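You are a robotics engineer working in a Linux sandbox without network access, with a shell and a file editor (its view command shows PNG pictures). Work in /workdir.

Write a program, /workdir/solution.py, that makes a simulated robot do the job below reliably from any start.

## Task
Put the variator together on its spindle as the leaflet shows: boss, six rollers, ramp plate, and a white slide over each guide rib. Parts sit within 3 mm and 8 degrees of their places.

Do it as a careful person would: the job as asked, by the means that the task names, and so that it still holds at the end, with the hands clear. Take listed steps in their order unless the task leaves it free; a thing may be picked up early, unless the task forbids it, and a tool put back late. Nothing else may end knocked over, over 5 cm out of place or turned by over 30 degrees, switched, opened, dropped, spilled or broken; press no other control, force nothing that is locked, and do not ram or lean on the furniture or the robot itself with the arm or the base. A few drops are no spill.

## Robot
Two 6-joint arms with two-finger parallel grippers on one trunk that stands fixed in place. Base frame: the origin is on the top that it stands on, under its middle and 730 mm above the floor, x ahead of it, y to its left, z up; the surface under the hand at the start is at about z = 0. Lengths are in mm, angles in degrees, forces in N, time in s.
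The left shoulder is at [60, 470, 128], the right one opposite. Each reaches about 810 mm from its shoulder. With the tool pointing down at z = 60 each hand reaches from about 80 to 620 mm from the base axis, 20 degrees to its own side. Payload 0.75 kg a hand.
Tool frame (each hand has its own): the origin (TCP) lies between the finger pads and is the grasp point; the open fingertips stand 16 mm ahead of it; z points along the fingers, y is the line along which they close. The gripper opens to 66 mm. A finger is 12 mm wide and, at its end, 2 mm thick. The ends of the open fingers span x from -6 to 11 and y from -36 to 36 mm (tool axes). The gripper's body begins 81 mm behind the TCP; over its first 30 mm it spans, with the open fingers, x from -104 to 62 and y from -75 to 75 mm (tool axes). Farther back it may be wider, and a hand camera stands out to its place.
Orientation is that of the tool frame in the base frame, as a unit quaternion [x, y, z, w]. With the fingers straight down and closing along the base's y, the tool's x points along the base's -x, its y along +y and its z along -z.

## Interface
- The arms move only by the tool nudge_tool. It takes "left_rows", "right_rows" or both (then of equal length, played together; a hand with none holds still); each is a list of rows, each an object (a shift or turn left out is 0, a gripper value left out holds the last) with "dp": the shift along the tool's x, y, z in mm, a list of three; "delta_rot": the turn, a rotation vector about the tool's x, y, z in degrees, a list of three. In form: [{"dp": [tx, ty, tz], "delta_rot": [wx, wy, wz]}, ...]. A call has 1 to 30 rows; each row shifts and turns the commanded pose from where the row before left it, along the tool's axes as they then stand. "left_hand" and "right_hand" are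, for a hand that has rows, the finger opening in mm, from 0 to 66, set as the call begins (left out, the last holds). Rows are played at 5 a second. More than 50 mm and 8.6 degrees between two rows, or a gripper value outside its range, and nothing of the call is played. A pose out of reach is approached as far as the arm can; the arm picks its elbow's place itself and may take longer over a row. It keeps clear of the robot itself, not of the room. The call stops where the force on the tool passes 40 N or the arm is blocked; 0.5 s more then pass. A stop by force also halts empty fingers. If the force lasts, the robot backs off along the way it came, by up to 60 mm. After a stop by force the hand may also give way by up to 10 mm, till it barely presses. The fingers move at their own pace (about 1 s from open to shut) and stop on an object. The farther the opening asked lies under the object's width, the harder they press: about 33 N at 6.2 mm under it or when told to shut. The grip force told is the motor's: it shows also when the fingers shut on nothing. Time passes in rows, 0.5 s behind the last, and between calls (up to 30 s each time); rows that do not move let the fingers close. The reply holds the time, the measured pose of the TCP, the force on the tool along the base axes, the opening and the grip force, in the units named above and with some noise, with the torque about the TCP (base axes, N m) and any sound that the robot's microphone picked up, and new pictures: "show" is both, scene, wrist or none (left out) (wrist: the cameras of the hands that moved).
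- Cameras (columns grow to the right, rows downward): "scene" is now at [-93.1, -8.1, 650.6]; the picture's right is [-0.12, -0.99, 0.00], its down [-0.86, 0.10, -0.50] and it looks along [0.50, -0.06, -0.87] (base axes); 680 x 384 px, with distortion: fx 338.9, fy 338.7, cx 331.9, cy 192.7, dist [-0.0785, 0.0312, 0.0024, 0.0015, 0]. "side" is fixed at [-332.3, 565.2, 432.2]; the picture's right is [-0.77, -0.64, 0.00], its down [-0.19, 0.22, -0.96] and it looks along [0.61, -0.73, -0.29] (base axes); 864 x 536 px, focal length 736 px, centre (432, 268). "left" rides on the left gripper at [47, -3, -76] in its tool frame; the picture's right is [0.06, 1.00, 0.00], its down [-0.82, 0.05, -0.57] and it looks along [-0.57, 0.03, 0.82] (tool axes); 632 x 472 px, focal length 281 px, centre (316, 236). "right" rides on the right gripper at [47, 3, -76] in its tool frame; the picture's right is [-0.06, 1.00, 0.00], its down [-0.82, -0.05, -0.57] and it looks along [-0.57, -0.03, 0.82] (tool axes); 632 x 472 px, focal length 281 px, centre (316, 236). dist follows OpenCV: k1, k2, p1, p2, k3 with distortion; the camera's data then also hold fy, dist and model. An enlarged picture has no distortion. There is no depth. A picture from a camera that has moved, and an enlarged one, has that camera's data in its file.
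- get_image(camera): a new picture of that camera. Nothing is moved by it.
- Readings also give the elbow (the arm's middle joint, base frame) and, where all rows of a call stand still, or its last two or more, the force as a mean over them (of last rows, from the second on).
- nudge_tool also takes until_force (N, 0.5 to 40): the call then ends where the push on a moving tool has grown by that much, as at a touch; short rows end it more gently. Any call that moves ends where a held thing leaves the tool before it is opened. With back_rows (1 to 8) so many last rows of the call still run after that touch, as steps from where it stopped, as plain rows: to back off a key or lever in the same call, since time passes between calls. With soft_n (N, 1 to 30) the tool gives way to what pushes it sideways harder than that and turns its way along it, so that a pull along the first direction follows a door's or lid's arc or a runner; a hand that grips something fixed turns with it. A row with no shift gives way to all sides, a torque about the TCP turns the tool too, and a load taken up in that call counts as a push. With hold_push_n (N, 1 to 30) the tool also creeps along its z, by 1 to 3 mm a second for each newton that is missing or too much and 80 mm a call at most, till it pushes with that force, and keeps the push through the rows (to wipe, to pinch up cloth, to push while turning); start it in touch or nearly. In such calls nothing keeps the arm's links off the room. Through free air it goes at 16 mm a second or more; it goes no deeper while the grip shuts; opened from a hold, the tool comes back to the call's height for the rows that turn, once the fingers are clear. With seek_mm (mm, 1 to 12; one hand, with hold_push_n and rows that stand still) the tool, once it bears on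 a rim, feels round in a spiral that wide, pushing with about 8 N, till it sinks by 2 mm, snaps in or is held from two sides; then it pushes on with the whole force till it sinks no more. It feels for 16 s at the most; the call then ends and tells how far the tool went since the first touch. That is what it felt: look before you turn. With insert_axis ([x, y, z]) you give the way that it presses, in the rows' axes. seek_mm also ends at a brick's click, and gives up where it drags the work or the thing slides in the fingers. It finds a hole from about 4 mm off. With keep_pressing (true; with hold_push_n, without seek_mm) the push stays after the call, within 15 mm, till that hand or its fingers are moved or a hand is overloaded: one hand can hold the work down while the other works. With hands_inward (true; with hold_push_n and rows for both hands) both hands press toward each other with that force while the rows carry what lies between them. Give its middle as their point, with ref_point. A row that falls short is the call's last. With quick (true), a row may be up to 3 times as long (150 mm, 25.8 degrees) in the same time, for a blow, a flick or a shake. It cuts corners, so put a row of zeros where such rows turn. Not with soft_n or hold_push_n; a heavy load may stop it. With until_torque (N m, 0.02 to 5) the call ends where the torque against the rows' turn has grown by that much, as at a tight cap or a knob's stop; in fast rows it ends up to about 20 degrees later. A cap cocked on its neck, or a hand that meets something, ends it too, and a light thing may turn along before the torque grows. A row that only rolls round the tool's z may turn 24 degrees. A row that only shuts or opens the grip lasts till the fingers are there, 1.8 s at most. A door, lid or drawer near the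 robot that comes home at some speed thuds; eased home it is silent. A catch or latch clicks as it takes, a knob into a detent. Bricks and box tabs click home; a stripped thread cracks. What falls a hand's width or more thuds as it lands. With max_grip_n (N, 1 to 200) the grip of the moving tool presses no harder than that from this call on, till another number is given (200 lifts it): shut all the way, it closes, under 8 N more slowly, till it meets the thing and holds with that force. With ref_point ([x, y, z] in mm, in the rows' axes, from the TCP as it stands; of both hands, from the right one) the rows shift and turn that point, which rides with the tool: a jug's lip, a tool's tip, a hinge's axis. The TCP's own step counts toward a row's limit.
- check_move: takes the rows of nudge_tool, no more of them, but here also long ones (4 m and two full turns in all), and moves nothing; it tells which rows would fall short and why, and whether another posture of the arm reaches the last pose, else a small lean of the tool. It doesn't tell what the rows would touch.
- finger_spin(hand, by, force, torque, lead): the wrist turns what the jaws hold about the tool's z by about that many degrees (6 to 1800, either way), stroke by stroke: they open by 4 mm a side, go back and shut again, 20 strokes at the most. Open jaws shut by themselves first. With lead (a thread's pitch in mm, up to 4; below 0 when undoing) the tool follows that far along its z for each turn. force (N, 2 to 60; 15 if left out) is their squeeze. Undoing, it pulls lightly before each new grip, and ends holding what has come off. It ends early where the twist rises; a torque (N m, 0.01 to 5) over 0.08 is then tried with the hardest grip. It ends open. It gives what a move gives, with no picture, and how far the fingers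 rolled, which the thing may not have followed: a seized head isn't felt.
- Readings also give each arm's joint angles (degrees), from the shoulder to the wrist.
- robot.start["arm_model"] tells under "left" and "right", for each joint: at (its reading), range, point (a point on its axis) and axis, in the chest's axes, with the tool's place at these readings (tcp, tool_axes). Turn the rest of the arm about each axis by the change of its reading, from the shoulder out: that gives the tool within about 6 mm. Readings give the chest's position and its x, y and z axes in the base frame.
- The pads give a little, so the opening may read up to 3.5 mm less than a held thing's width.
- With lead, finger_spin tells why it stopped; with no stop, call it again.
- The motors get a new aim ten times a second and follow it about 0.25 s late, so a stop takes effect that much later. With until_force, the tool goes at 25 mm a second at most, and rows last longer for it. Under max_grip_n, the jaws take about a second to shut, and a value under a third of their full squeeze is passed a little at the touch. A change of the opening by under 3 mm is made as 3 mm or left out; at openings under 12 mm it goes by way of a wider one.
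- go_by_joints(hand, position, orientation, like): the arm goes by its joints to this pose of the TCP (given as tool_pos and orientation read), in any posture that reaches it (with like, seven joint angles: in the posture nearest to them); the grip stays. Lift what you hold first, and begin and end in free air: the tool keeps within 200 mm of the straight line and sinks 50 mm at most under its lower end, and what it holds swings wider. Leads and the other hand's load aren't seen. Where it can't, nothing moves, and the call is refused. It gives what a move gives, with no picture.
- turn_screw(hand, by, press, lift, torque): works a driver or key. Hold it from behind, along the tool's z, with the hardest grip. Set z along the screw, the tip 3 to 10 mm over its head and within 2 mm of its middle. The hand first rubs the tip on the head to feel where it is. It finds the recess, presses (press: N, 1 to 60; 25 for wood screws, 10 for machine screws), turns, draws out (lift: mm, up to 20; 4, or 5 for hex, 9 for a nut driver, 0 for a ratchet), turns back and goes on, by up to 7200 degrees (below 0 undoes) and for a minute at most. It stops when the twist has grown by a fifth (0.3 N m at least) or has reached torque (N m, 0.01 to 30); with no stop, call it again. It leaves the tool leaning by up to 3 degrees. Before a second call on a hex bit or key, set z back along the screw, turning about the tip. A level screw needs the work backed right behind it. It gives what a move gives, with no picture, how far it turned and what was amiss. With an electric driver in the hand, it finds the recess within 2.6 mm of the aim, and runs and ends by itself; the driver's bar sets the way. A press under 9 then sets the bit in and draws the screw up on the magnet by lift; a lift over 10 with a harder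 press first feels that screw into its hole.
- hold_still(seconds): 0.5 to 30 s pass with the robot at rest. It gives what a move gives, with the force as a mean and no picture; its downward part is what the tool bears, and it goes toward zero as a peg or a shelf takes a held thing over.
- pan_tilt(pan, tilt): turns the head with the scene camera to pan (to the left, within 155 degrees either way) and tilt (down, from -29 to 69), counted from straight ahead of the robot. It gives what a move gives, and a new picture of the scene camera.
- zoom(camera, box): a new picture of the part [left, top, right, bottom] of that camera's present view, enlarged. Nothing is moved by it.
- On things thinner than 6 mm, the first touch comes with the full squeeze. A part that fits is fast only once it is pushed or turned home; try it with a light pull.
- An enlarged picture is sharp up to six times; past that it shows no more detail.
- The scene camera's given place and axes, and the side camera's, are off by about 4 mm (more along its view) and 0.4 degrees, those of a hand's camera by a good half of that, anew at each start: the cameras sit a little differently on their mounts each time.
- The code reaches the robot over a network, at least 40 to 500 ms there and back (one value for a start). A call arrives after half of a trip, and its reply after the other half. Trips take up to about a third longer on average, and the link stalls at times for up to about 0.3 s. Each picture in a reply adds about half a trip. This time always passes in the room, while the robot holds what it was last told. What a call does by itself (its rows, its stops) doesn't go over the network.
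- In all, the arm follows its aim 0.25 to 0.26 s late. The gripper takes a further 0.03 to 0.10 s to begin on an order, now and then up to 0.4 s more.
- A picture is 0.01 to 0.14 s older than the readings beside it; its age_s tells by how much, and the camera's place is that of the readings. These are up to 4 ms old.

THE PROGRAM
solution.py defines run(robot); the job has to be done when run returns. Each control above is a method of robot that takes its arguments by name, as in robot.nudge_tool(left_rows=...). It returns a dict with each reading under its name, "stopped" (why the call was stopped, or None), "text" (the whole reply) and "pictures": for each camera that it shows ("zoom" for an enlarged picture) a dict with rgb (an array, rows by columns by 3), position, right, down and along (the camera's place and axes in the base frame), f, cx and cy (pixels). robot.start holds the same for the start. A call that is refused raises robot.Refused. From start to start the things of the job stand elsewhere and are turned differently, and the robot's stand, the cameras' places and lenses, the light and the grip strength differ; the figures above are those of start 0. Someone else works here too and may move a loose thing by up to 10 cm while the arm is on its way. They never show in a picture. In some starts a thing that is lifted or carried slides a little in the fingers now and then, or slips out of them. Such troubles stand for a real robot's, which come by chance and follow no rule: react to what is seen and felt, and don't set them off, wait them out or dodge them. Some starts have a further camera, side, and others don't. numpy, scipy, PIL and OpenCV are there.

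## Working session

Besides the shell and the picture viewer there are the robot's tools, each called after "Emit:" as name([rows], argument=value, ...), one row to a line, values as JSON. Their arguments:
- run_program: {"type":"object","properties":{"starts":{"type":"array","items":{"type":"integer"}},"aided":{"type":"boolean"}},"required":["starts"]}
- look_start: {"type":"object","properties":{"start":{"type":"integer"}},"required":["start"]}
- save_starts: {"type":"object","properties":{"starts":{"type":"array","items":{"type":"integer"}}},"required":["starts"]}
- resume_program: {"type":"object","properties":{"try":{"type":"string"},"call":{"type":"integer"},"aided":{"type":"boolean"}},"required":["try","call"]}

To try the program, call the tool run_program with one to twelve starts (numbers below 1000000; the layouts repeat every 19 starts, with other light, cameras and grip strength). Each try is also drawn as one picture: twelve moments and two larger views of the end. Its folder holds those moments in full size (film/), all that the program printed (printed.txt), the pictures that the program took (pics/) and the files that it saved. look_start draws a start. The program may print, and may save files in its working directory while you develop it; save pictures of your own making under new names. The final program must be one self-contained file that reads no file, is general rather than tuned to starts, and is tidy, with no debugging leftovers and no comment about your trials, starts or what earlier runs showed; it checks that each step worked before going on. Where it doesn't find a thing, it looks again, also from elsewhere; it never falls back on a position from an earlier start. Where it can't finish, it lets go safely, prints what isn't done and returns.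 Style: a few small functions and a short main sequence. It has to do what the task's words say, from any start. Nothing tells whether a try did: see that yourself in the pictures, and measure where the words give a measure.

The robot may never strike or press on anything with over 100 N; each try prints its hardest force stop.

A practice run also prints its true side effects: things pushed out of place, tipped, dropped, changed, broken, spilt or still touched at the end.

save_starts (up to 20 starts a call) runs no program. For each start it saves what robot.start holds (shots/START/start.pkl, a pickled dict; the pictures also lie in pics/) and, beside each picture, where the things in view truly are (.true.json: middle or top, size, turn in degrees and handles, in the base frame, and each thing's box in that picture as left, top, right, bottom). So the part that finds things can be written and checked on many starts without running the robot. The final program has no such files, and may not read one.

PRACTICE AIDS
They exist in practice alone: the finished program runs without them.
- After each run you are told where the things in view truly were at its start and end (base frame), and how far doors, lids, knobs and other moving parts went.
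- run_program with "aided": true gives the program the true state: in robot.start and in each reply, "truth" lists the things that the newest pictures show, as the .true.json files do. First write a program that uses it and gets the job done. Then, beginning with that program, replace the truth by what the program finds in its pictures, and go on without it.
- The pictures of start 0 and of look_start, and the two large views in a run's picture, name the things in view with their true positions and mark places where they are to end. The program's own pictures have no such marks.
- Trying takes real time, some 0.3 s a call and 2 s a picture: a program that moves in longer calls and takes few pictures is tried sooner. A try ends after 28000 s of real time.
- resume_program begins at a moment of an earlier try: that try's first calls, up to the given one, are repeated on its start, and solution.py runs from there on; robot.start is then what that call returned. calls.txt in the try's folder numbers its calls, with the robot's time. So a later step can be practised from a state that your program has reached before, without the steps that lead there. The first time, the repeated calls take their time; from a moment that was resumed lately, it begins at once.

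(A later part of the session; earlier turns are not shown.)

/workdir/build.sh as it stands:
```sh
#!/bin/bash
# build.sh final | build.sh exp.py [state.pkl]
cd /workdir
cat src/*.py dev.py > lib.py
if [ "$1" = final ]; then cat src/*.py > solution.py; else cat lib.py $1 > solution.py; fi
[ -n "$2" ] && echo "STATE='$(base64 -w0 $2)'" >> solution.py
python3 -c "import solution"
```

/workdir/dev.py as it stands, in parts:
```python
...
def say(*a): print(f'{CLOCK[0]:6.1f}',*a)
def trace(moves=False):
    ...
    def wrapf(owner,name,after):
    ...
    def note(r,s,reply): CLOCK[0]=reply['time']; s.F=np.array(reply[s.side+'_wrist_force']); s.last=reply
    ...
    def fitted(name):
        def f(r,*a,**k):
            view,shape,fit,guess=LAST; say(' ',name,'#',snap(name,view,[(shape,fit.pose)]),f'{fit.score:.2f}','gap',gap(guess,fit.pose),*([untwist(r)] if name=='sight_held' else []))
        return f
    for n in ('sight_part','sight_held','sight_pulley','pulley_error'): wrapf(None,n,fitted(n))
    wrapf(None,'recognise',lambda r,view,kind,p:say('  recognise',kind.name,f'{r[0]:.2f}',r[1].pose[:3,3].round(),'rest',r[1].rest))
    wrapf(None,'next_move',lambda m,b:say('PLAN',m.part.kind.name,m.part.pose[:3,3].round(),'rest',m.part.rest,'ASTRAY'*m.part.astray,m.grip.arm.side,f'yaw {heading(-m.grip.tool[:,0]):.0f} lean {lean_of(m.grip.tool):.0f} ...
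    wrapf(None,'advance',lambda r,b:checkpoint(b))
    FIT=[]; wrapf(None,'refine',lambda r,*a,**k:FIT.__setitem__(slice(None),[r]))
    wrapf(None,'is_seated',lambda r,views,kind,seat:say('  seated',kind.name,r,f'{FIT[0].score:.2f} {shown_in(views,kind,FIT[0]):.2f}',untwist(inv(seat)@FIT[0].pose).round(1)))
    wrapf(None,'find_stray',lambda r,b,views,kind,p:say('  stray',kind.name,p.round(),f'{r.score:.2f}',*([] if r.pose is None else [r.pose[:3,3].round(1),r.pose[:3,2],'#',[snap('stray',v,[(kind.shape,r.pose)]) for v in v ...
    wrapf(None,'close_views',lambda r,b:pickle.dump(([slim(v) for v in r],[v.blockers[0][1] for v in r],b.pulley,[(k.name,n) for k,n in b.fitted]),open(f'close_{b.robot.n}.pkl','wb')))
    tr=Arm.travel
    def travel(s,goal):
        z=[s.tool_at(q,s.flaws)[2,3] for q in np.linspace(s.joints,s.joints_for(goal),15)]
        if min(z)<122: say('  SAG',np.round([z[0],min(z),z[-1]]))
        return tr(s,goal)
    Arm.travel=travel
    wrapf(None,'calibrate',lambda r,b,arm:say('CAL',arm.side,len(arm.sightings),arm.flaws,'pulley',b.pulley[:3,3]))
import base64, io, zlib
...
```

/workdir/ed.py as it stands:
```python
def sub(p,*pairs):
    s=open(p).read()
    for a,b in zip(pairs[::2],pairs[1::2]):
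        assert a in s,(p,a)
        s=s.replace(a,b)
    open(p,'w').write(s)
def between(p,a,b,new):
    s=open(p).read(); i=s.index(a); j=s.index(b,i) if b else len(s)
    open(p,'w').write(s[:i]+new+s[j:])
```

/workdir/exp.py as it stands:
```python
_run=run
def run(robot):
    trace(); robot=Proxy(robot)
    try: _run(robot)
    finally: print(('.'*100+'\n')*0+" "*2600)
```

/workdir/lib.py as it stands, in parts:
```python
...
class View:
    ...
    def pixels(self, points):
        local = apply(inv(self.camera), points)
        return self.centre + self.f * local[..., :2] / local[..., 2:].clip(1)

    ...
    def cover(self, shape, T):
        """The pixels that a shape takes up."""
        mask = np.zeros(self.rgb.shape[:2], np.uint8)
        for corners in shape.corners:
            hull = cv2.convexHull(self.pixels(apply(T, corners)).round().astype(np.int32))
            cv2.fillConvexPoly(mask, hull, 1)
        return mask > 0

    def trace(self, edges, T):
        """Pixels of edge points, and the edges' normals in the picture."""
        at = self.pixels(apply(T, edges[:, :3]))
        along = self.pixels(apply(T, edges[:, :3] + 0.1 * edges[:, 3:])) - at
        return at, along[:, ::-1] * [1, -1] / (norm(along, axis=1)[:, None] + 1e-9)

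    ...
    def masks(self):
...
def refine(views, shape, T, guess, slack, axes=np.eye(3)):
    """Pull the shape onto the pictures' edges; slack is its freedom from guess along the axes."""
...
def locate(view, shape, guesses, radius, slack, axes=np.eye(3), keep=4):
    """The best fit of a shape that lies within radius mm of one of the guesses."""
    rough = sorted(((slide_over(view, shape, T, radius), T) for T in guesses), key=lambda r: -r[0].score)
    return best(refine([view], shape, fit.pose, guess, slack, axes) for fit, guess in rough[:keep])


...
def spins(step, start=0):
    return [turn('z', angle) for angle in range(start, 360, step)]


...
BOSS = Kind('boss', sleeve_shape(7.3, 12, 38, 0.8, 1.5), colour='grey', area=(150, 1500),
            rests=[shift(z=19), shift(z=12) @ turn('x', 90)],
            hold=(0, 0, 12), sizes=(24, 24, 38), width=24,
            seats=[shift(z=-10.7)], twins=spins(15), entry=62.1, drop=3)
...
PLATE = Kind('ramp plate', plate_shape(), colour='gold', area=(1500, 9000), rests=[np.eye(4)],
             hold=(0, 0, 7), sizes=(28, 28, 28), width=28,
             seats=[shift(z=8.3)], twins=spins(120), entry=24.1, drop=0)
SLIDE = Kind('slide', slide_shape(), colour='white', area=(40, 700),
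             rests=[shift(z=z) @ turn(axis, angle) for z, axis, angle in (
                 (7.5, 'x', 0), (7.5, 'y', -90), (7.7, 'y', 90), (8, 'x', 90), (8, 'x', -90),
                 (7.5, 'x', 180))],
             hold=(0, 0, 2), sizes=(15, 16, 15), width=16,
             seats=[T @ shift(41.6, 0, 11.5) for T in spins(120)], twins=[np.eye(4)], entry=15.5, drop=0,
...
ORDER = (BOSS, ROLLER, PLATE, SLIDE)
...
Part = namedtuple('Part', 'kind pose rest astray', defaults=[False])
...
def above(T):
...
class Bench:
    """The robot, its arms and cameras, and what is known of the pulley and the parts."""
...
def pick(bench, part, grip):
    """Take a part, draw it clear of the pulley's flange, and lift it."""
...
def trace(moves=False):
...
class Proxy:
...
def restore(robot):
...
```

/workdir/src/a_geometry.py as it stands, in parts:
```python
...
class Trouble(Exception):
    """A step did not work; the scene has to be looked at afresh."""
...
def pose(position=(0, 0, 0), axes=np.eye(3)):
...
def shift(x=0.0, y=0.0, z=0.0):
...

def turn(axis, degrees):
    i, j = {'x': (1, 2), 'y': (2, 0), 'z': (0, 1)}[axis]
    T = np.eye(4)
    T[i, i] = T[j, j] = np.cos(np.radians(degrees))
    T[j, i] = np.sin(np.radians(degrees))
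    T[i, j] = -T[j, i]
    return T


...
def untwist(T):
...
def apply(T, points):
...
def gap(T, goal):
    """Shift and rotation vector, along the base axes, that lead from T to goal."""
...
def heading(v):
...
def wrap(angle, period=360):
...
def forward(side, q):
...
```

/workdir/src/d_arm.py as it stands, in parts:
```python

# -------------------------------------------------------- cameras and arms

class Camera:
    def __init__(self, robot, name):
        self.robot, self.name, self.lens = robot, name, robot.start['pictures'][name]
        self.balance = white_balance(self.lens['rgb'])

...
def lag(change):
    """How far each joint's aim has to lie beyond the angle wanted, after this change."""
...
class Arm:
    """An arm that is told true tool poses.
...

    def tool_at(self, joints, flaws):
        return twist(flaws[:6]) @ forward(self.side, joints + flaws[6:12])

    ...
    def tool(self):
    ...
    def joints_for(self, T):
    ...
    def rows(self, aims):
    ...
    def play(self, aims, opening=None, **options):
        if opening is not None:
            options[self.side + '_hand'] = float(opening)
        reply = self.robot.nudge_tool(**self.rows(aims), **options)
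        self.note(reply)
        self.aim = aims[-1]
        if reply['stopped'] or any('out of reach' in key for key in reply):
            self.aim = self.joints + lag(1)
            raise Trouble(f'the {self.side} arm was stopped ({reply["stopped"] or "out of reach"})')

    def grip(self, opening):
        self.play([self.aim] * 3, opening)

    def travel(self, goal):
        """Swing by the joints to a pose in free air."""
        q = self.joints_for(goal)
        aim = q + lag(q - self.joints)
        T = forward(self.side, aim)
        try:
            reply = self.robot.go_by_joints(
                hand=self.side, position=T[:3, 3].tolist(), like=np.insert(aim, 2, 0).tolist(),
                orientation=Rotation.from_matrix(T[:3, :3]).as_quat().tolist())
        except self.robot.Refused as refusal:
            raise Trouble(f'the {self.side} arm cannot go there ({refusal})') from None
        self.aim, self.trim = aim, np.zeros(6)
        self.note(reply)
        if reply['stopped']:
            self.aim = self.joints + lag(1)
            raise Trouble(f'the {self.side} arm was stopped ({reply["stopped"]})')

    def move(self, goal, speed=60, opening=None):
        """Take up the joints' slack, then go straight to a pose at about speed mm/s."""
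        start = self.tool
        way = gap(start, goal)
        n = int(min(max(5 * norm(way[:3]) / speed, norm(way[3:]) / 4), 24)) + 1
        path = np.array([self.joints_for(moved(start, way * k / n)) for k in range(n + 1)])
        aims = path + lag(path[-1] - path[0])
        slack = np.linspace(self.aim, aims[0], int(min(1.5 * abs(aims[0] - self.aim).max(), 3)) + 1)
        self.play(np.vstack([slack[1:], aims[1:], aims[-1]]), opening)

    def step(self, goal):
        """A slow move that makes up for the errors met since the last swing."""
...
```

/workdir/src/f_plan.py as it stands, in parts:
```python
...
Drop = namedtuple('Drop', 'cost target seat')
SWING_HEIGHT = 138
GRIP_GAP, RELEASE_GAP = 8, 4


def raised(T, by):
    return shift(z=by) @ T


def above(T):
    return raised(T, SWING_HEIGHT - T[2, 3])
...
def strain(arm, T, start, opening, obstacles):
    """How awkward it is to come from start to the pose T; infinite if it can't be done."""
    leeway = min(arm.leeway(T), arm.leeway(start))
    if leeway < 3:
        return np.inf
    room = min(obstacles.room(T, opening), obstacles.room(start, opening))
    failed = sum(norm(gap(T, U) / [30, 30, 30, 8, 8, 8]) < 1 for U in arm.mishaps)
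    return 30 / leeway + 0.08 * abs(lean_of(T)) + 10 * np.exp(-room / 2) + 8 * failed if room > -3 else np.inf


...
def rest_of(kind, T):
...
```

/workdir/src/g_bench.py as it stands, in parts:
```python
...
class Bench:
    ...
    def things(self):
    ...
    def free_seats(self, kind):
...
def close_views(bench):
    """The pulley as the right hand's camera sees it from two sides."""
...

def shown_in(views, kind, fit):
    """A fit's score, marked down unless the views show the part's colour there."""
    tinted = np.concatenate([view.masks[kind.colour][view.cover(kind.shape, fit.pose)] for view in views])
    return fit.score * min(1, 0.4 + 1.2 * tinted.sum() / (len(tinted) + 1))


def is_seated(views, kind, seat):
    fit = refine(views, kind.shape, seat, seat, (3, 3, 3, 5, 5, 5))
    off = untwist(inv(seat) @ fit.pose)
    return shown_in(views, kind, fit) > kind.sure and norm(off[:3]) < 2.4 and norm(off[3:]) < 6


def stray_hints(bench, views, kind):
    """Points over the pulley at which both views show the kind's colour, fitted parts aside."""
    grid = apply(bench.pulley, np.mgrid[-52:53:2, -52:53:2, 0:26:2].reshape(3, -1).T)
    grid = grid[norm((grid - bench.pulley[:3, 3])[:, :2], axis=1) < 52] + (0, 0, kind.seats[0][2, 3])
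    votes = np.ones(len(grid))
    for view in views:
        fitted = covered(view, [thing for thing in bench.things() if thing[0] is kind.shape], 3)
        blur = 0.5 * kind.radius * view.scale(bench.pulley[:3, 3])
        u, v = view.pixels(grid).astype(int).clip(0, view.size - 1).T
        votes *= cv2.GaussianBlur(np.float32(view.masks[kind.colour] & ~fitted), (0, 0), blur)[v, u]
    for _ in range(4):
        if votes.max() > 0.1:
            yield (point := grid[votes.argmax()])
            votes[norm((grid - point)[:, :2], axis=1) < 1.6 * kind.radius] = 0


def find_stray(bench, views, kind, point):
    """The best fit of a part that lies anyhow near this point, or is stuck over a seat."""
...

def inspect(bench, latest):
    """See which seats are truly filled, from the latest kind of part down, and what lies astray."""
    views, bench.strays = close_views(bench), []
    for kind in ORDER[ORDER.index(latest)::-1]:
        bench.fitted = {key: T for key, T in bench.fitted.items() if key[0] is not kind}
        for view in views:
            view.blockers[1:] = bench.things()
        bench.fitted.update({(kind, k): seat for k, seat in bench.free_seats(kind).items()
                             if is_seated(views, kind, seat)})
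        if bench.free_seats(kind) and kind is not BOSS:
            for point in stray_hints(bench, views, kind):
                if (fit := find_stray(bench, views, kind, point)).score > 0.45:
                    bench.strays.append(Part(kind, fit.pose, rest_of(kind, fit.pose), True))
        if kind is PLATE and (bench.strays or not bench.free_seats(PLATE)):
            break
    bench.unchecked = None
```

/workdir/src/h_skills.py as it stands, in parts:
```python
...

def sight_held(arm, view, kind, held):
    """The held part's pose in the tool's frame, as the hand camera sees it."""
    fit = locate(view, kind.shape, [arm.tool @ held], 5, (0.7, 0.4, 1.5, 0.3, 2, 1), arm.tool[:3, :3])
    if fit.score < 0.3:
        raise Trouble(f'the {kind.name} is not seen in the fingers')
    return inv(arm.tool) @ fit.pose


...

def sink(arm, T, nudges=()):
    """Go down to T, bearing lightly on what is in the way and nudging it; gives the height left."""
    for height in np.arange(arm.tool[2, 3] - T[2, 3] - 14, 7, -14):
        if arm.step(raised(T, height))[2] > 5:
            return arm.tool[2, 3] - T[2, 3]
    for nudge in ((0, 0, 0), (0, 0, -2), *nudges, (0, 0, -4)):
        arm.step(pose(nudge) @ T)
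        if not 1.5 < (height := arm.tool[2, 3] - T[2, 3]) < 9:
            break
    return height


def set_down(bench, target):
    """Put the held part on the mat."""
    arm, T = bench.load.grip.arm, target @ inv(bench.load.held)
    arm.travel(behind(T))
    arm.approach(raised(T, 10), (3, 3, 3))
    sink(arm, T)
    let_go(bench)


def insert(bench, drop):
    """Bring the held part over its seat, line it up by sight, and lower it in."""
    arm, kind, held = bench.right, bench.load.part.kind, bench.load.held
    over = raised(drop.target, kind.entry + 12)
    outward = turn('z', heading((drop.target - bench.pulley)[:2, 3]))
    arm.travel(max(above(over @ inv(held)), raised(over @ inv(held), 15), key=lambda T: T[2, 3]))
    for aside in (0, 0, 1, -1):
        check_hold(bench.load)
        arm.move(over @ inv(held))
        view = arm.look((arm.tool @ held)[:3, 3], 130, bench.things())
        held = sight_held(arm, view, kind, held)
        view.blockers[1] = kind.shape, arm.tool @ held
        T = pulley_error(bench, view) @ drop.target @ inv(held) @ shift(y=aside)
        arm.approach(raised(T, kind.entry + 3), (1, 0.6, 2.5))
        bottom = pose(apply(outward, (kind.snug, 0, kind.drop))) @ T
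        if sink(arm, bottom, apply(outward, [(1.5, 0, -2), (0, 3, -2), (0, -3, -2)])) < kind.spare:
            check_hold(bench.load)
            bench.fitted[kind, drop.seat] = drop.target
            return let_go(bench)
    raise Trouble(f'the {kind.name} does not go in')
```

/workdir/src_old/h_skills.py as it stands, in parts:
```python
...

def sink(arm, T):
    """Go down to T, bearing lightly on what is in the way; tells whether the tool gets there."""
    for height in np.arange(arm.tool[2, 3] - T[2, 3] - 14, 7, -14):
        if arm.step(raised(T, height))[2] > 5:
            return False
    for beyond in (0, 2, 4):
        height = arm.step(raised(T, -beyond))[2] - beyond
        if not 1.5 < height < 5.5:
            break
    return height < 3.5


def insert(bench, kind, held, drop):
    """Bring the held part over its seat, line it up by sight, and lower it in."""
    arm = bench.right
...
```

```bash
cd /workdir
grep -l "left the tool" runs/0[23]*/printed.txt; grep -h -B4 "advance the right arm was stopped (stopped in row . (right hand): the held" runs/0[23]*/printed.txt | cut -c1-150
```

```text
runs/030_start3/printed.txt
runs/034_start11/printed.txt
 403.3   sight_held # 32 0.65 gap [-0.57 -0.03 -0.04 -0.   -0.    0.01] [   3.56   -0.03   15.98   -0.01 -127.27  127.28]
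 403.3   pulley_error # 33 0.64 gap [-0.28  0.21  0.11 -0.    0.01 -0.05]
 415.0    approach True [ 0.08  0.54 -0.15]
 416.3    sink True [-0.1   0.22  0.26] [1.  0.3 1.4]
 421.5   !! advance the right arm was stopped (stopped in row 6 (right hand): the held thing left the tool; the commanded pose is now the measured one
--
1355.1   recognise ramp plate 0.85 [ 140. -115.    0.] rest 0
1355.1 PLAN ramp plate [ 140. -115.    0.] rest 0  right yaw 90 lean 0 w 28 cost 1.9 -> seat 0 [335. -73.  58.] lean 0 cost 1.1
1360.7   sight_part # 126 0.78 gap [ 0.44 -0.03 -0.54 -0.21  0.03  0.04]
1365.8    approach True [0.49 0.38 0.18]
1371.4   !! advance the right arm was stopped (stopped in row 7 (right hand): the held thing left the tool; the commanded pose is now the measured one
--
1517.0   seated ramp plate False 0.72 0.72 [-0.3 -0.  -4.7 -0.6  0.5  0.3]
1517.0   stray ramp plate [337. -72.  58.] 0.54 [334.4 -73.1  55.7] [-0.02  0.08  1.  ] # [143, 144]
1524.7 PLAN ramp plate [334. -73.  56.] rest 0 ASTRAY right yaw 105 lean 0 w 28 cost 1.5 -> seat None [ 140. -115.    0.] lean 0 cost 1.9
1533.8    approach True [0.37 0.02 1.45]
1538.6   !! advance the right arm was stopped (stopped in row 4 (right hand): the held thing left the tool; the commanded pose is now the measured one
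```

```bash
cd /workdir; cp -r src /tmp/src_034; cat > e1.py <<'E'
from ed import *
between('src/d_arm.py','    def travel(self, goal):','    def move(self','''    def swing(self, q):
        """Go by the joints to these angles; tells whether the robot found a way."""
        aim = q + lag(q - self.joints)
        T = forward(self.side, aim)
        try:
            reply = self.robot.go_by_joints(
                hand=self.side, position=T[:3, 3].tolist(), like=np.insert(aim, 2, 0).tolist(),
                orientation=Rotation.from_matrix(T[:3, :3]).as_quat().tolist())
        except self.robot.Refused:
            return False
        self.trim = np.zeros(6)
        self.arrive(reply, aim)
        return True

    def travel(self, goal, splits=2):
        """Swing to a pose in free air, in stages if the way would sag or isn't found."""
        q = self.joints_for(goal)
        halfway = self.tool_at((self.joints + q) / 2, self.flaws)
        sag = max(0, min(self.tool[2, 3], goal[2, 3], SWING_HEIGHT) - halfway[2, 3])
        if (sag < 8 or not splits) and self.swing(q):
            return
        if not splits:
            self.mishaps.append(goal)
            raise Trouble(f'the {self.side} arm finds no way to its goal')
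        self.travel(raised(halfway, sag + 10), splits - 1)
        self.travel(goal, splits - 1)

''')
between('src/d_arm.py','''        reply = self.robot.nudge_tool(**self.rows(aims), **options)''','    def grip(self','''        self.arrive(self.robot.nudge_tool(**self.rows(aims), **options), aims[-1])

''')
sub('src/d_arm.py','''    def tool_at(self''','''    def arrive(self, reply, aim):
        self.note(reply)
        self.aim = aim
        if reply['stopped'] or any('out of reach' in key for key in reply):
            self.aim = self.joints + lag(1)
            raise Trouble(f'the {self.side} arm was stopped ({reply["stopped"] or "out of reach"})')

    def tool_at(self''',
'''# -------------------------------------------------------- cameras and arms

''','''# -------------------------------------------------------- cameras and arms

SWING_HEIGHT = 138


''')
sub('src/f_plan.py','SWING_HEIGHT = 138\n','','''def raised(T, by):
    return shift(z=by) @ T


''','','''    failed = sum(norm(gap(T, U) / [30, 30, 30, 8, 8, 8]) < 1 for U in arm.mishaps)''',
'''    failed = sum(norm(gap(U, V) / [30, 30, 30, 8, 8, 8]) < 1 for U in (T, start) for V in arm.mishaps)''')
sub('src/a_geometry.py','def turn(axis','''def raised(T, by):
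    return shift(z=by) @ T


def turn(axis''')
between('src/g_bench.py','def shown_in(','def stray_hints','''def shown_in(views, kind, fit):
    """A fit's score, marked down unless every view shows the part's colour there."""
    colour = 'grey' if kind is SLIDE else kind.colour
    tinted = [view.masks[colour][view.cover(kind.shape, fit.pose)] for view in views]
    return fit.score * min(1, 0.3 + 1.1 * min(pixels.sum() / (len(pixels) + 1) for pixels in tinted))


def hub_is_filled(views, seat):
    """Whether the boss's top face is about as light as the hub round it; an empty hub is a dark pit."""
    shades = []
    for view, T in itertools.product(views, spins(10)):
        if heading_gap := abs(wrap(heading(apply(inv(seat @ T), view.camera[:3, 3])))) < 130:
            u, v = view.pixels(apply(seat @ T, [(9.3, 0, 19), (14, 0, 13.9)])).astype(int).T
            shades.append(view.image[v, u].mean(1) @ (1, -1))
    return np.median(shades) > -0.6


def in_seat(views, kind, seat):
    """The pose of the part that the views show in this seat, if they show one."""
    fit = refine(views, kind.shape, seat, seat, (3, 3, 3, 5, 5, 5))
    off = untwist(inv(seat) @ fit.pose)
    if shown_in(views, kind, fit) > kind.sure and norm(off[:3]) < 2.4 and norm(off[3:]) < 6:
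        return fit.pose if kind is not BOSS or hub_is_filled(views, seat) else None


''')
sub('src/g_bench.py','if heading_gap := abs','if abs')
between('src/g_bench.py','def inspect(',None,'''def notch_offset(bench, seat):
    """How far the plate's notch lies to the left of the rib under this slide seat."""
    local = inv(seat) @ bench.fitted[PLATE, 0]
    return local[1, 3] + np.radians(wrap(heading(local[:, 0]), 120)) * SLIDE.seats[0][0, 3]


def plate_is_askew(bench):
    """Whether the plate is turned so far that the slides' feet cannot enter its notches."""
    seats = bench.free_seats(SLIDE).values()
    return len(seats) == 3 and abs(np.mean([notch_offset(bench, seat) for seat in seats])) > 0.9


def inspect(bench, latest):
    """See which seats are truly filled, from the latest kind of part down, and what lies astray."""
    views, bench.strays = close_views(bench), []
    for kind in ORDER[ORDER.index(latest)::-1]:
        bench.fitted = {key: T for key, T in bench.fitted.items() if key[0] is not kind}
        for view in views:
            view.blockers[1:] = bench.things()
        bench.fitted.update({(kind, k): T for k, seat in bench.free_seats(kind).items()
                             if (T := in_seat(views, kind, seat)) is not None})
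        if bench.free_seats(kind) and kind is not BOSS:
            for point in stray_hints(bench, views, kind):
                if (fit := find_stray(bench, views, kind, point)).score > 0.42:
                    bench.strays.append(Part(kind, fit.pose, rest_of(kind, fit.pose), True))
        if kind is PLATE and (bench.strays or not bench.free_seats(PLATE)):
            if not bench.strays and plate_is_askew(bench):
                bench.strays.append(Part(PLATE, bench.fitted.pop((PLATE, 0)), 0, True))
            break
    bench.unchecked = None
''')
between('src/h_skills.py','def sight_held(','    if fit.score < 0.3','''def sight_held(arm, view, kind, held):
    """The held part's pose in the tool's frame, as the hand camera sees it."""
    turns = range(-12, 13, 2) if kind is PLATE else (0,)
    fit = locate(view, kind.shape, [arm.tool @ held @ turn('z', a) for a in turns], 5,
                 (0.7, 0.4, 1.5, 0.3, 2, 1), arm.tool[:3, :3])
''')
between('src/h_skills.py','def sink(','def set_down','''def sink(arm, T):
    """Go down to T, bearing only lightly on what is in the way; gives the height left."""
    for height in np.arange(arm.tool[2, 3] - T[2, 3] - 14, 7, -14):
        if arm.step(raised(T, height))[2] > 5:
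            return arm.tool[2, 3] - T[2, 3]
    for push in (0, 2, 4):
        before = arm.tool[2, 3]
        arm.step(raised(T, -push))
        if not 1.5 < (height := arm.tool[2, 3] - T[2, 3]) < 9 or before - arm.tool[2, 3] < 0.7:
            break
    return height


''')
sub('src/h_skills.py','''    for aside in (0, 0, 1, -1):
''','''    notch = notch_offset(bench, drop.target) if kind is SLIDE else 0
    for aside in [*sorted((0, 2, -2), key=lambda aside: abs(aside - 4 * notch)), 0]:
''',' @ inv(held) @ shift(y=aside)',' @ inv(held)','''        bottom = pose(apply(outward, (kind.snug, 0, kind.drop))) @ T
        if sink(arm, bottom, apply(outward, [(1.5, 0, -2), (0, 3, -2), (0, -3, -2)])) < kind.spare:''',
'''        if sink(arm, pose(apply(outward, (kind.snug, aside, kind.drop))) @ T) < kind.spare:''')
sub('dev.py',"wrapf(None,'is_seated',lambda r,views,kind,seat:say('  seated',kind.name,r,","wrapf(None,'in_seat',lambda r,views,kind,seat:say('  seated',kind.name,r is not None,",
'''    tr=Arm.travel
    def travel(s,goal):
        z=[s.tool_at(q,s.flaws)[2,3] for q in np.linspace(s.joints,s.joints_for(goal),15)]
        if min(z)<122: say('  SAG',np.round([z[0],min(z),z[-1]]))
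        return tr(s,goal)
    Arm.travel=travel
''','''    tr=Arm.swing
    def swing(s,goal):
        z=[s.tool_at(q,s.flaws)[2,3] for q in np.linspace(s.joints,goal,15)]
        if min(z)<122: say('  SAG',np.round([z[0],min(z),z[-1]]))
        r=tr(s,goal)
        if not r: say('  REFUSED',s.side,s.joints.round(),goal.round())
        return r
    Arm.swing=swing
    wrapf(None,'notch_offset',lambda r,b,seat:say(f'  notch {r:.2f}'))
''')
E
python3 e1.py; sed -i 's/SAG|/SAG|REFUSED|/' summ.sh; ./build.sh exp.py; python3 t7.py roller runs/034_start11/close_244.pkl runs/034_start12/close_312.pkl runs/034_start5/close_226.pkl runs/034_start8/close_316.pkl | cut -c1-80; python3 t7.py slide runs/034_start9/close_{352,621}.pkl runs/032_start1/close_472.pkl | cut -c1-110
```

```text
/workdir/runs/034_start11/close_244.pkl
   0.0   seated roller True 0.63 0.63 [ 0.6 -0.6 -0.1 -1.6  0.  -0. ]
   0.0   seated roller True 0.56 0.56 [-0.4 -0.4  0.4  1.8 -1.6 -0. ]
   0.0   seated roller True 0.64 0.64 [-0.  -0.2  0.5  2.3  0.4 -0. ]
   0.0   seated roller True 0.63 0.63 [ 1.1 -0.3 -0.   0.8  0.6  0. ]
   0.0   seated roller True 0.55 0.55 [ 0.2  0.2 -0.  -3.1  0.   0. ]
   0.0   seated roller True 0.60 0.60 [-0.4 -0.4 -0.2 -0.2  0.8 -0. ]
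   0.0   seated boss False 0.51 0.51 [-0.  -0.2 -0.3 -0.6  0.1  0. ]
strays 0 0
/workdir/runs/034_start12/close_312.pkl
   0.0   seated roller True 0.53 0.53 [-0.2 -0.1 -0.2 -1.8  0.3 -0. ]
   0.0   seated roller True 0.49 0.49 [-0.4 -0.2  0.6 -4.7  1.7 -0. ]
   0.0   seated roller True 0.57 0.57 [-0.6  0.4  0.3  0.  -1.2  0. ]
   0.0   seated roller True 0.51 0.51 [ 0.2 -0.   0.1 -0.3 -0.8 -0. ]
   0.0   seated roller True 0.57 0.57 [-0.7  0.8 -0.5  0.1 -1.5  0. ]
   0.0   seated roller True 0.57 0.57 [ 1.  -0.5 -0.2 -0.9 -0.8 -0. ]
   0.0   seated boss True 0.58 0.58 [ 0.  -0.1  0.4 -0.   1.  -0. ]
strays 0 0
/workdir/runs/034_start5/close_226.pkl
   0.0   seated roller True 0.65 0.65 [ 0.8 -0.5  0.1 -0.3  0.4  0. ]
   0.0   seated roller True 0.58 0.58 [-0.1 -0.5  0.3  1.2 -0.2 -0. ]
   0.0   seated roller True 0.55 0.55 [ 1.1  0.9  0.5 -1.3  0.4 -0. ]
   0.0   seated roller True 0.59 0.59 [-0.5  0.8 -0.1 -0.4 -1.5 -0. ]
   0.0   seated roller True 0.55 0.55 [ 1.1  0.2 -0.3  1.7 -0.1 -0. ]
   0.0   seated roller True 0.55 0.55 [-0.5 -0.1 -0.3 -1.2 -0.  -0. ]
   0.0   seated boss True 0.59 0.59 [ 0.5  0.6  0.2  2.8 -0.7 -0. ]
strays 0 0
/workdir/runs/034_start8/close_316.pkl
   0.0   seated roller True 0.57 0.57 [-0.2 -0.1  0.3  0.3  1.1  0. ]
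   0.0   seated roller True 0.48 0.48 [ 0.1  0.1  0.3 -0.4 -2.3 -0. ]
   0.0   seated roller True 0.56 0.56 [-0.7  0.5  0.3 -2.2 -0.1 -0. ]
   0.0   seated roller True 0.58 0.58 [-0.7  0.7 -0.1 -2.3  0.8  0. ]
   0.0   seated roller True 0.51 0.51 [-0.5  0.8 -0.4  2.4 -0.8  0. ]
   0.0   seated roller True 0.45 0.45 [-0.4  0.3 -0.3  0.4  1.6 -0. ]
   0.0   seated boss True 0.60 0.60 [-0.2 -0.8  0.7 -0.4  1.8  0. ]
strays 0 0
/workdir/runs/034_start9/close_352.pkl
   0.0   seated slide False 0.20 0.15 [ 0.7  0.4  0.4 -0.6 -0.7  0.3]
   0.0   seated slide False 0.31 0.18 [ 0.8  0.2  2.4 -2.1 -2.7 -1.2]
   0.0   seated slide False 0.21 0.15 [ 0.6 -0.7  1.  -2.6 -1.6 -1.2]
   0.0   stray slide [354. -75.  85.] 0.31 [352.1 -77.8  86.6] [-0.93  0.21  0.31] # [1, 2]
   0.0   stray slide [314. -54.  71.] 0.33 [312.8 -53.3  60.6] [ 0.54  0.84 -0.  ] # [3, 4]
   0.0   stray slide [326. -59.  85.] 0.25 [320.1 -59.   73.7] [-0.52 -0.85  0.  ] # [5, 6]
   0.0   stray slide [396. -51.  71.] 0.31 [391.  -51.2  62.5] [-0.57  0.82 -0.02] # [7, 8]
   0.0   seated ramp plate True 0.65 0.65 [ 0.4  0.   0.4  0.8  0.4 -0.3]
   0.0   notch -0.20
   0.0   notch -0.52
   0.0   notch 0.09
strays 0 23
/workdir/runs/034_start9/close_621.pkl
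   0.0   seated slide False 0.34 0.27 [ 1.4  1.1  1.   4.  -6.6 -0.7]
   0.0   seated slide False 0.29 0.16 [ 0.6  0.9 -2.3 -2.5 -1.4 -6.2]
   0.0   seated slide False 0.33 0.21 [-0.2  0.6 -0.5 -0.5 -1.2 -2.4]
   0.0   stray slide [354. -75.  85.] 0.26 [358.8 -73.3  87.9] [0.86 0.51 0.06] # [9, 10]
   0.0   stray slide [314. -54.  71.] 0.35 [312.4 -53.   59.8] [ 0.55  0.83 -0.03] # [11, 12]
   0.0   stray slide [327. -56.  85.] 0.24 [321.2 -59.6  77.1] [-0.55 -0.83  0.  ] # [13, 14]
   0.0   stray slide [396. -51.  71.] 0.30 [390.4 -51.1  61.5] [-0.53  0.85  0.07] # [15, 16]
   0.0   seated ramp plate True 0.67 0.67 [-0.6 -0.   0.1  1.1  0.2 -2. ]
   0.0   notch -1.49
   0.0   notch -0.93
   0.0   notch -1.97
strays 1 22
/workdir/runs/032_start1/close_472.pkl
   0.0   seated slide True 0.64 0.64 [-0.5  0.2  0.4 -0.7  0.   0.1]
   0.0   seated slide True 0.68 0.68 [-0.2 -0.1 -0.1 -0.1  1.1 -0.4]
   0.0   seated slide False 0.35 0.35 [-0.1  0.   1.9  0.4  2.4  0.6]
   0.0   stray slide [ 341. -160.   69.] 0.49 [ 340.7 -160.4   65.1] [-0.02 -0.56  0.83] # [17, 18]
   0.0   stray slide [ 340. -119.   83.] 0.32 [ 342.4 -115.7   87.4] [-0.57  0.76  0.3 ] # [19, 20]
   0.0   stray slide [296. -94.  67.] 0.32 [306.5 -99.2  75.3] [0.55 0.84 0.01] # [21, 22]
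   0.0   seated ramp plate True 0.57 0.57 [ 0.3  0.5  0.7 -0.2  0.2  0.6]
strays 1 16
```

```bash
cd /workdir; sed -i 's/norm(off\[3:\]) < 6:/norm(off[3:]) < 7:/' src/g_bench.py; ls runs/034_start9/state* runs/034_start7/state* | sort -V | tr '\n' ' '; cat > exp3.py <<'E'
_run=run
def run(robot):
    trace(); robot=Proxy(robot); b=restore(robot); robot.n=N0
    globals()['Bench']=lambda r:b
    globals()['checkpoint']=lambda b:0
    try: _run(robot)
    finally: print(" "*2600)
N0=0
E
./build.sh exp3.py runs/034_start9/state_345.pkl
```

```text
runs/034_start7/state_41.pkl runs/034_start7/state_63.pkl runs/034_start7/state_90.pkl runs/034_start7/state_122.pkl runs/034_start7/state_145.pkl runs/034_start7/state_170.pkl runs/034_start7/state_199.pkl runs/034_start7/state_235.pkl runs/034_start7/state_270.pkl runs/034_start7/state_293.pkl runs/034_start7/state_314.pkl runs/034_start7/state_337.pkl runs/034_start7/state_445.pkl runs/034_start7/state_513.pkl runs/034_start7/state_566.pkl runs/034_start7/state_595.pkl runs/034_start9/state_44.pkl runs/034_start9/state_66.pkl runs/034_start9/state_99.pkl runs/034_start9/state_134.pkl runs/034_start9/state_157.pkl runs/034_start9/state_183.pkl runs/034_start9/state_206.pkl runs/034_start9/state_227.pkl runs/034_start9/state_281.pkl runs/034_start9/state_316.pkl runs/034_start9/state_346.pkl runs/034_start9/state_1019.pkl runs/034_start9/state_1046.pkl runs/034_start9/state_1111.pkl runs/034_start9/state_1138.pkl runs/034_start9/state_1164.pkl base64: runs/034_start9/state_345.pkl: No such file or directory
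```

```bash
cd /workdir; ./build.sh exp3.py runs/034_start9/state_346.pkl
```

```text
(no output)
```

Emit:
resume_program(try="034_start9", call=346)

```text
start 9: the program ran to its end; ended at 733 s after 163 calls; force stops 0; side effects: none; picture: runs/036_start9/film.png
truly, at the start (base frame, mm): variator boss middle [243.0, 62.0, 19.0], turned -86.0 degrees; ramp plate middle [449.0, -220.0, 7.0], turned -83.0 degrees; roller weight middle [181.0, -334.0, 9.0], turned -74.0 degrees; roller weight middle [237.0, -12.0, 9.0], turned -24.0 degrees; roller weight middle [343.0, -356.0, 9.0], turned 108.0 degrees; roller weight middle [166.0, -196.0, 9.0], turned -24.0 degrees; roller weight middle [336.0, 88.0, 9.0], turned 0.0 degrees; roller weight middle [503.0, -300.0, 9.0], turned -3.0 degrees; plate slide middle [444.0, 43.0, 8.0], turned 18.0 degrees; plate slide middle [446.0, 6.0, 8.0], turned -58.0 degrees; plate slide middle [221.0, -149.0, 8.0], turned -100.0 degrees; new float middle [272.0, 135.0, 11.0], turned -90.0 degrees; roller holder middle [292.0, -245.0, 5.0], turned -90.0 degrees; cracked float middle [427.0, 230.0, 11.0], turned -90.0 degrees; leaflet middle [631.0, -202.0, 133.0], turned -89.0 degrees; jet baffle middle [267.0, 360.0, 5.0], turned -90.0 degrees
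truly, at the end (base frame, mm): variator boss middle [337.0, -70.0, 39.0], turned 4.0 degrees; ramp plate middle [337.0, -70.0, 65.0], turned -91.0 degrees; roller weight middle [325.0, -48.0, 43.0], turned 120.0 degrees; roller weight middle [349.0, -92.0, 43.0], turned 119.0 degrees; roller weight middle [363.0, -70.0, 43.0], turned 0.0 degrees; roller weight middle [312.0, -70.0, 43.0], turned 0.0 degrees; roller weight middle [323.0, -93.0, 43.0], turned -120.0 degrees; plate slide middle [302.0, -49.0, 62.0], turned 150.0 degrees; plate slide middle [373.0, -49.0, 62.0], turned 30.0 degrees; plate slide middle [337.0, -111.0, 62.0], turned -90.0 degrees; float bowl middle [282.0, 430.0, 22.0], turned -90.0 degrees; jet baffle middle [267.0, 360.0, 5.0], turned -90.0 degrees; bowl nut middle [327.0, 365.0, 7.0], turned -90.0 degrees; roller holder middle [292.0, -245.0, 5.0], turned -90.0 degrees; scrap tray middle [412.0, 370.0, 12.0], turned -90.0 degrees; rocker carrier middle [395.0, 532.0, 21.0], turned -90.0 degrees
```

```bash
cd /workdir; d=$(ls -d runs/* | tail -1); grep -vE "recognise|stray slide|pulley_error|sight_" $d/printed.txt | cut -c1-130 | head -70
```

```text
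 495.0   seated ramp plate True 0.65 0.65 [ 0.4 -0.   0.5  0.3  0.4 -0.3]
 495.0   notch -0.24
 495.0   notch -0.51
 495.0   notch 0.13
 497.2 PLAN slide [ 238. -155.    8.] rest 0  right yaw 80 lean 0 w 16 cost 2.0 -> seat 2 [ 354. -117.   61.] lean 0 cost 4.9
 507.9    approach True [0.5  0.22 0.71]
 514.0   notch 0.13
 531.9    approach True [-0.18  0.12 -2.86]
 534.6    sink True [-0.06  1.52 -0.24] [1.2 1.8 3.6]
 541.0 PLAN slide [463.   1.   8.] rest 0  left yaw -58 lean 10 w 16 cost 3.8 -> seat None [185.  35.   8.] lean 10 cost 1.8
 552.1    approach True [ 0.19  0.91 -0.11]
 566.8    approach True [-0.36 -0.02  1.79]
 568.0    sink True [ 0.54 -0.45  0.17] [-0.1 -1.2  2.7]
 575.2 PLAN slide [185.  34.   8.] rest 0  right yaw 30 lean 0 w 16 cost 1.2 -> seat 0 [390. -55.  61.] lean 0 cost 4.5
 585.9    approach True [-1.03  0.84  0.39]
 592.0   notch -0.24
 598.6    approach True [-0.18 -0.59  1.86]
 601.5    sink False [-0.89 -0.1   3.95] [-2.9 -3.5 15.5]
 608.2    approach True [ 0.22  0.51 -2.2 ]
 610.0    sink True [-1.69  1.41 -0.62] [ 0.  -0.3  3.3]
 616.6 PLAN slide [461.  37.   8.] rest 0  left yaw -73 lean 10 w 15 cost 2.4 -> seat None [185.  35.   8.] lean 10 cost 1.8
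 638.7    approach True [0.17 0.1  1.83]
 653.4    approach True [-0.22 -0.46  0.51]
 654.6    sink True [ 0.28 -1.08  0.65] [ 0.3 -0.7  1.5]
 661.8 PLAN slide [185.  33.   8.] rest 0  right yaw 119 lean 0 w 16 cost 1.2 -> seat 1 [318. -55.  61.] lean 0 cost 5.5
 672.8    approach True [-0.27  0.68  1.23]
 679.1   notch -0.51
 701.9    approach True [ 0.26 -0.44 -2.5 ]
 705.0    sink False [ 0.5  -2.    3.21] [-2.  -6.9 10.4]
 716.8    approach True [ 0.26 -0.24 -2.23]
 718.8    sink True [ 1.29 -0.94 -0.33] [0.8 1.8 2.1]
 730.8   seated slide True 0.67 0.67 [ 0.1 -0.1  0.4 -0.2 -0.5 -0.3]
 730.8   seated slide True 0.69 0.69 [-0.4 -0.2 -0.1 -0.8 -0.4 -0. ]
 730.8   seated slide True 0.66 0.66 [-0.3 -0.1  0.2 -0.2 -1.9  0.5]
 730.8   seated ramp plate True 0.61 0.61 [ 0.2 -0.3  0.9  1.   0.4 -0. ]
                                                                                                                                  
```

```bash
cd /workdir; cat > exp4.py <<'E'
_run=run; _insert=insert
def run(robot):
    trace(); robot=Proxy(robot)
    if 'STATE' in globals(): b=restore(robot); globals()['Bench']=lambda r:b
    rng=np.random.default_rng(int(abs(robot.start['right_tool_pos'][0])*10)+SEED); count={}
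    def insert(bench,drop):
        arm,kind,held=bench.right,bench.load.part.kind,bench.load.held
        count[kind]=n=count.get(kind,0)+1
        if n not in DROPS.get(kind.name,()): return _insert(bench,drop)
        T=above(drop.target@inv(held)); 
        if rng.random()<0.6:
            a=rng.uniform(0,6.28); p=bench.pulley[:3,3]+50*np.sqrt(rng.random())*np.array([np.cos(a),np.sin(a),0]); T[:2,3]+=(p-drop.target[:3,3])[:2]
            arm.travel(T)
        else:
            arm.travel(T); arm.move(raised(drop.target,kind.entry+rng.uniform(5,45))@inv(held))
        say('DROP',kind.name,(inv(bench.pulley)@arm.tool@held)[:3,3].round())
        arm.grip(kind.width+10); arm.grip(0); raise Trouble('dropped on purpose')
    globals()['insert']=insert
    try:
        bench=Bench(robot)
        for _ in range(STEPS):
            try:
                if step(bench): break
            except Trouble as t:
                print('Setback:',t)
                for arm in bench.arms: arm.mishaps.append(arm.tool)
    finally: print(" "*2600)
SEED=0; STEPS=60; DROPS={'roller':(1,3,5,7,9),'slide':(1,3,5)}
E
./build.sh exp4.py
```

```text
(no output)
```

Emit:
run_program(starts=[13])

```text
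start 13: the program ran to its end; ended at 3808 s after 2049 calls; force stops 0; side effects: none; picture: runs/037_start13/film.png
truly, at the start (base frame, mm): variator boss middle [173.0, -60.0, 19.0], turned -11.0 degrees; ramp plate middle [429.0, -201.0, 7.0], turned 175.0 degrees; roller weight middle [99.0, -218.0, 9.0], turned 178.0 degrees; roller weight middle [182.0, -243.0, 9.0], turned -39.0 degrees; roller weight middle [230.0, -119.0, 9.0], turned 157.0 degrees; roller weight middle [123.0, -24.0, 9.0], turned 150.0 degrees; roller weight middle [457.0, -70.0, 7.0], turned -146.0 degrees; roller weight middle [265.0, -361.0, 9.0], turned -2.0 degrees; plate slide middle [446.0, -308.0, 8.0], turned 46.0 degrees; plate slide middle [181.0, 31.0, 8.0], turned 116.0 degrees; plate slide middle [407.0, -20.0, 8.0], turned -40.0 degrees; new float middle [272.0, 135.0, 11.0], turned -90.0 degrees; roller holder middle [292.0, -245.0, 5.0], turned -90.0 degrees; cracked float middle [427.0, 230.0, 11.0], turned -90.0 degrees; leaflet middle [618.0, -216.0, 133.0], turned -93.0 degrees; jet baffle middle [267.0, 360.0, 5.0], turned -90.0 degrees
truly, at the end (base frame, mm): variator boss middle [337.0, -70.0, 39.0], turned -159.0 degrees; ramp plate middle [337.0, -70.0, 65.0], turned 31.0 degrees; roller weight middle [350.0, -47.0, 43.0], turned -120.0 degrees; roller weight middle [363.0, -70.0, 43.0], turned 179.0 degrees; roller weight middle [324.0, -93.0, 43.0], turned 60.0 degrees; roller weight middle [325.0, -48.0, 43.0], turned -60.0 degrees; roller weight middle [312.0, -69.0, 43.0], turned -180.0 degrees; roller weight middle [350.0, -92.0, 43.0], turned -60.0 degrees; plate slide middle [337.0, -111.0, 62.0], turned -90.0 degrees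; plate slide middle [372.0, -49.0, 62.0], turned 30.0 degrees; plate slide middle [149.0, -68.0, 8.0], turned 0.0 degrees; float bowl middle [282.0, 430.0, 22.0], turned -90.0 degrees; jet baffle middle [267.0, 360.0, 5.0], turned -90.0 degrees; bowl nut middle [327.0, 365.0, 7.0], turned -90.0 degrees; scrap tray middle [412.0, 370.0, 12.0], turned -90.0 degrees; roller holder middle [292.0, -245.0, 5.0], turned -90.0 degrees
```

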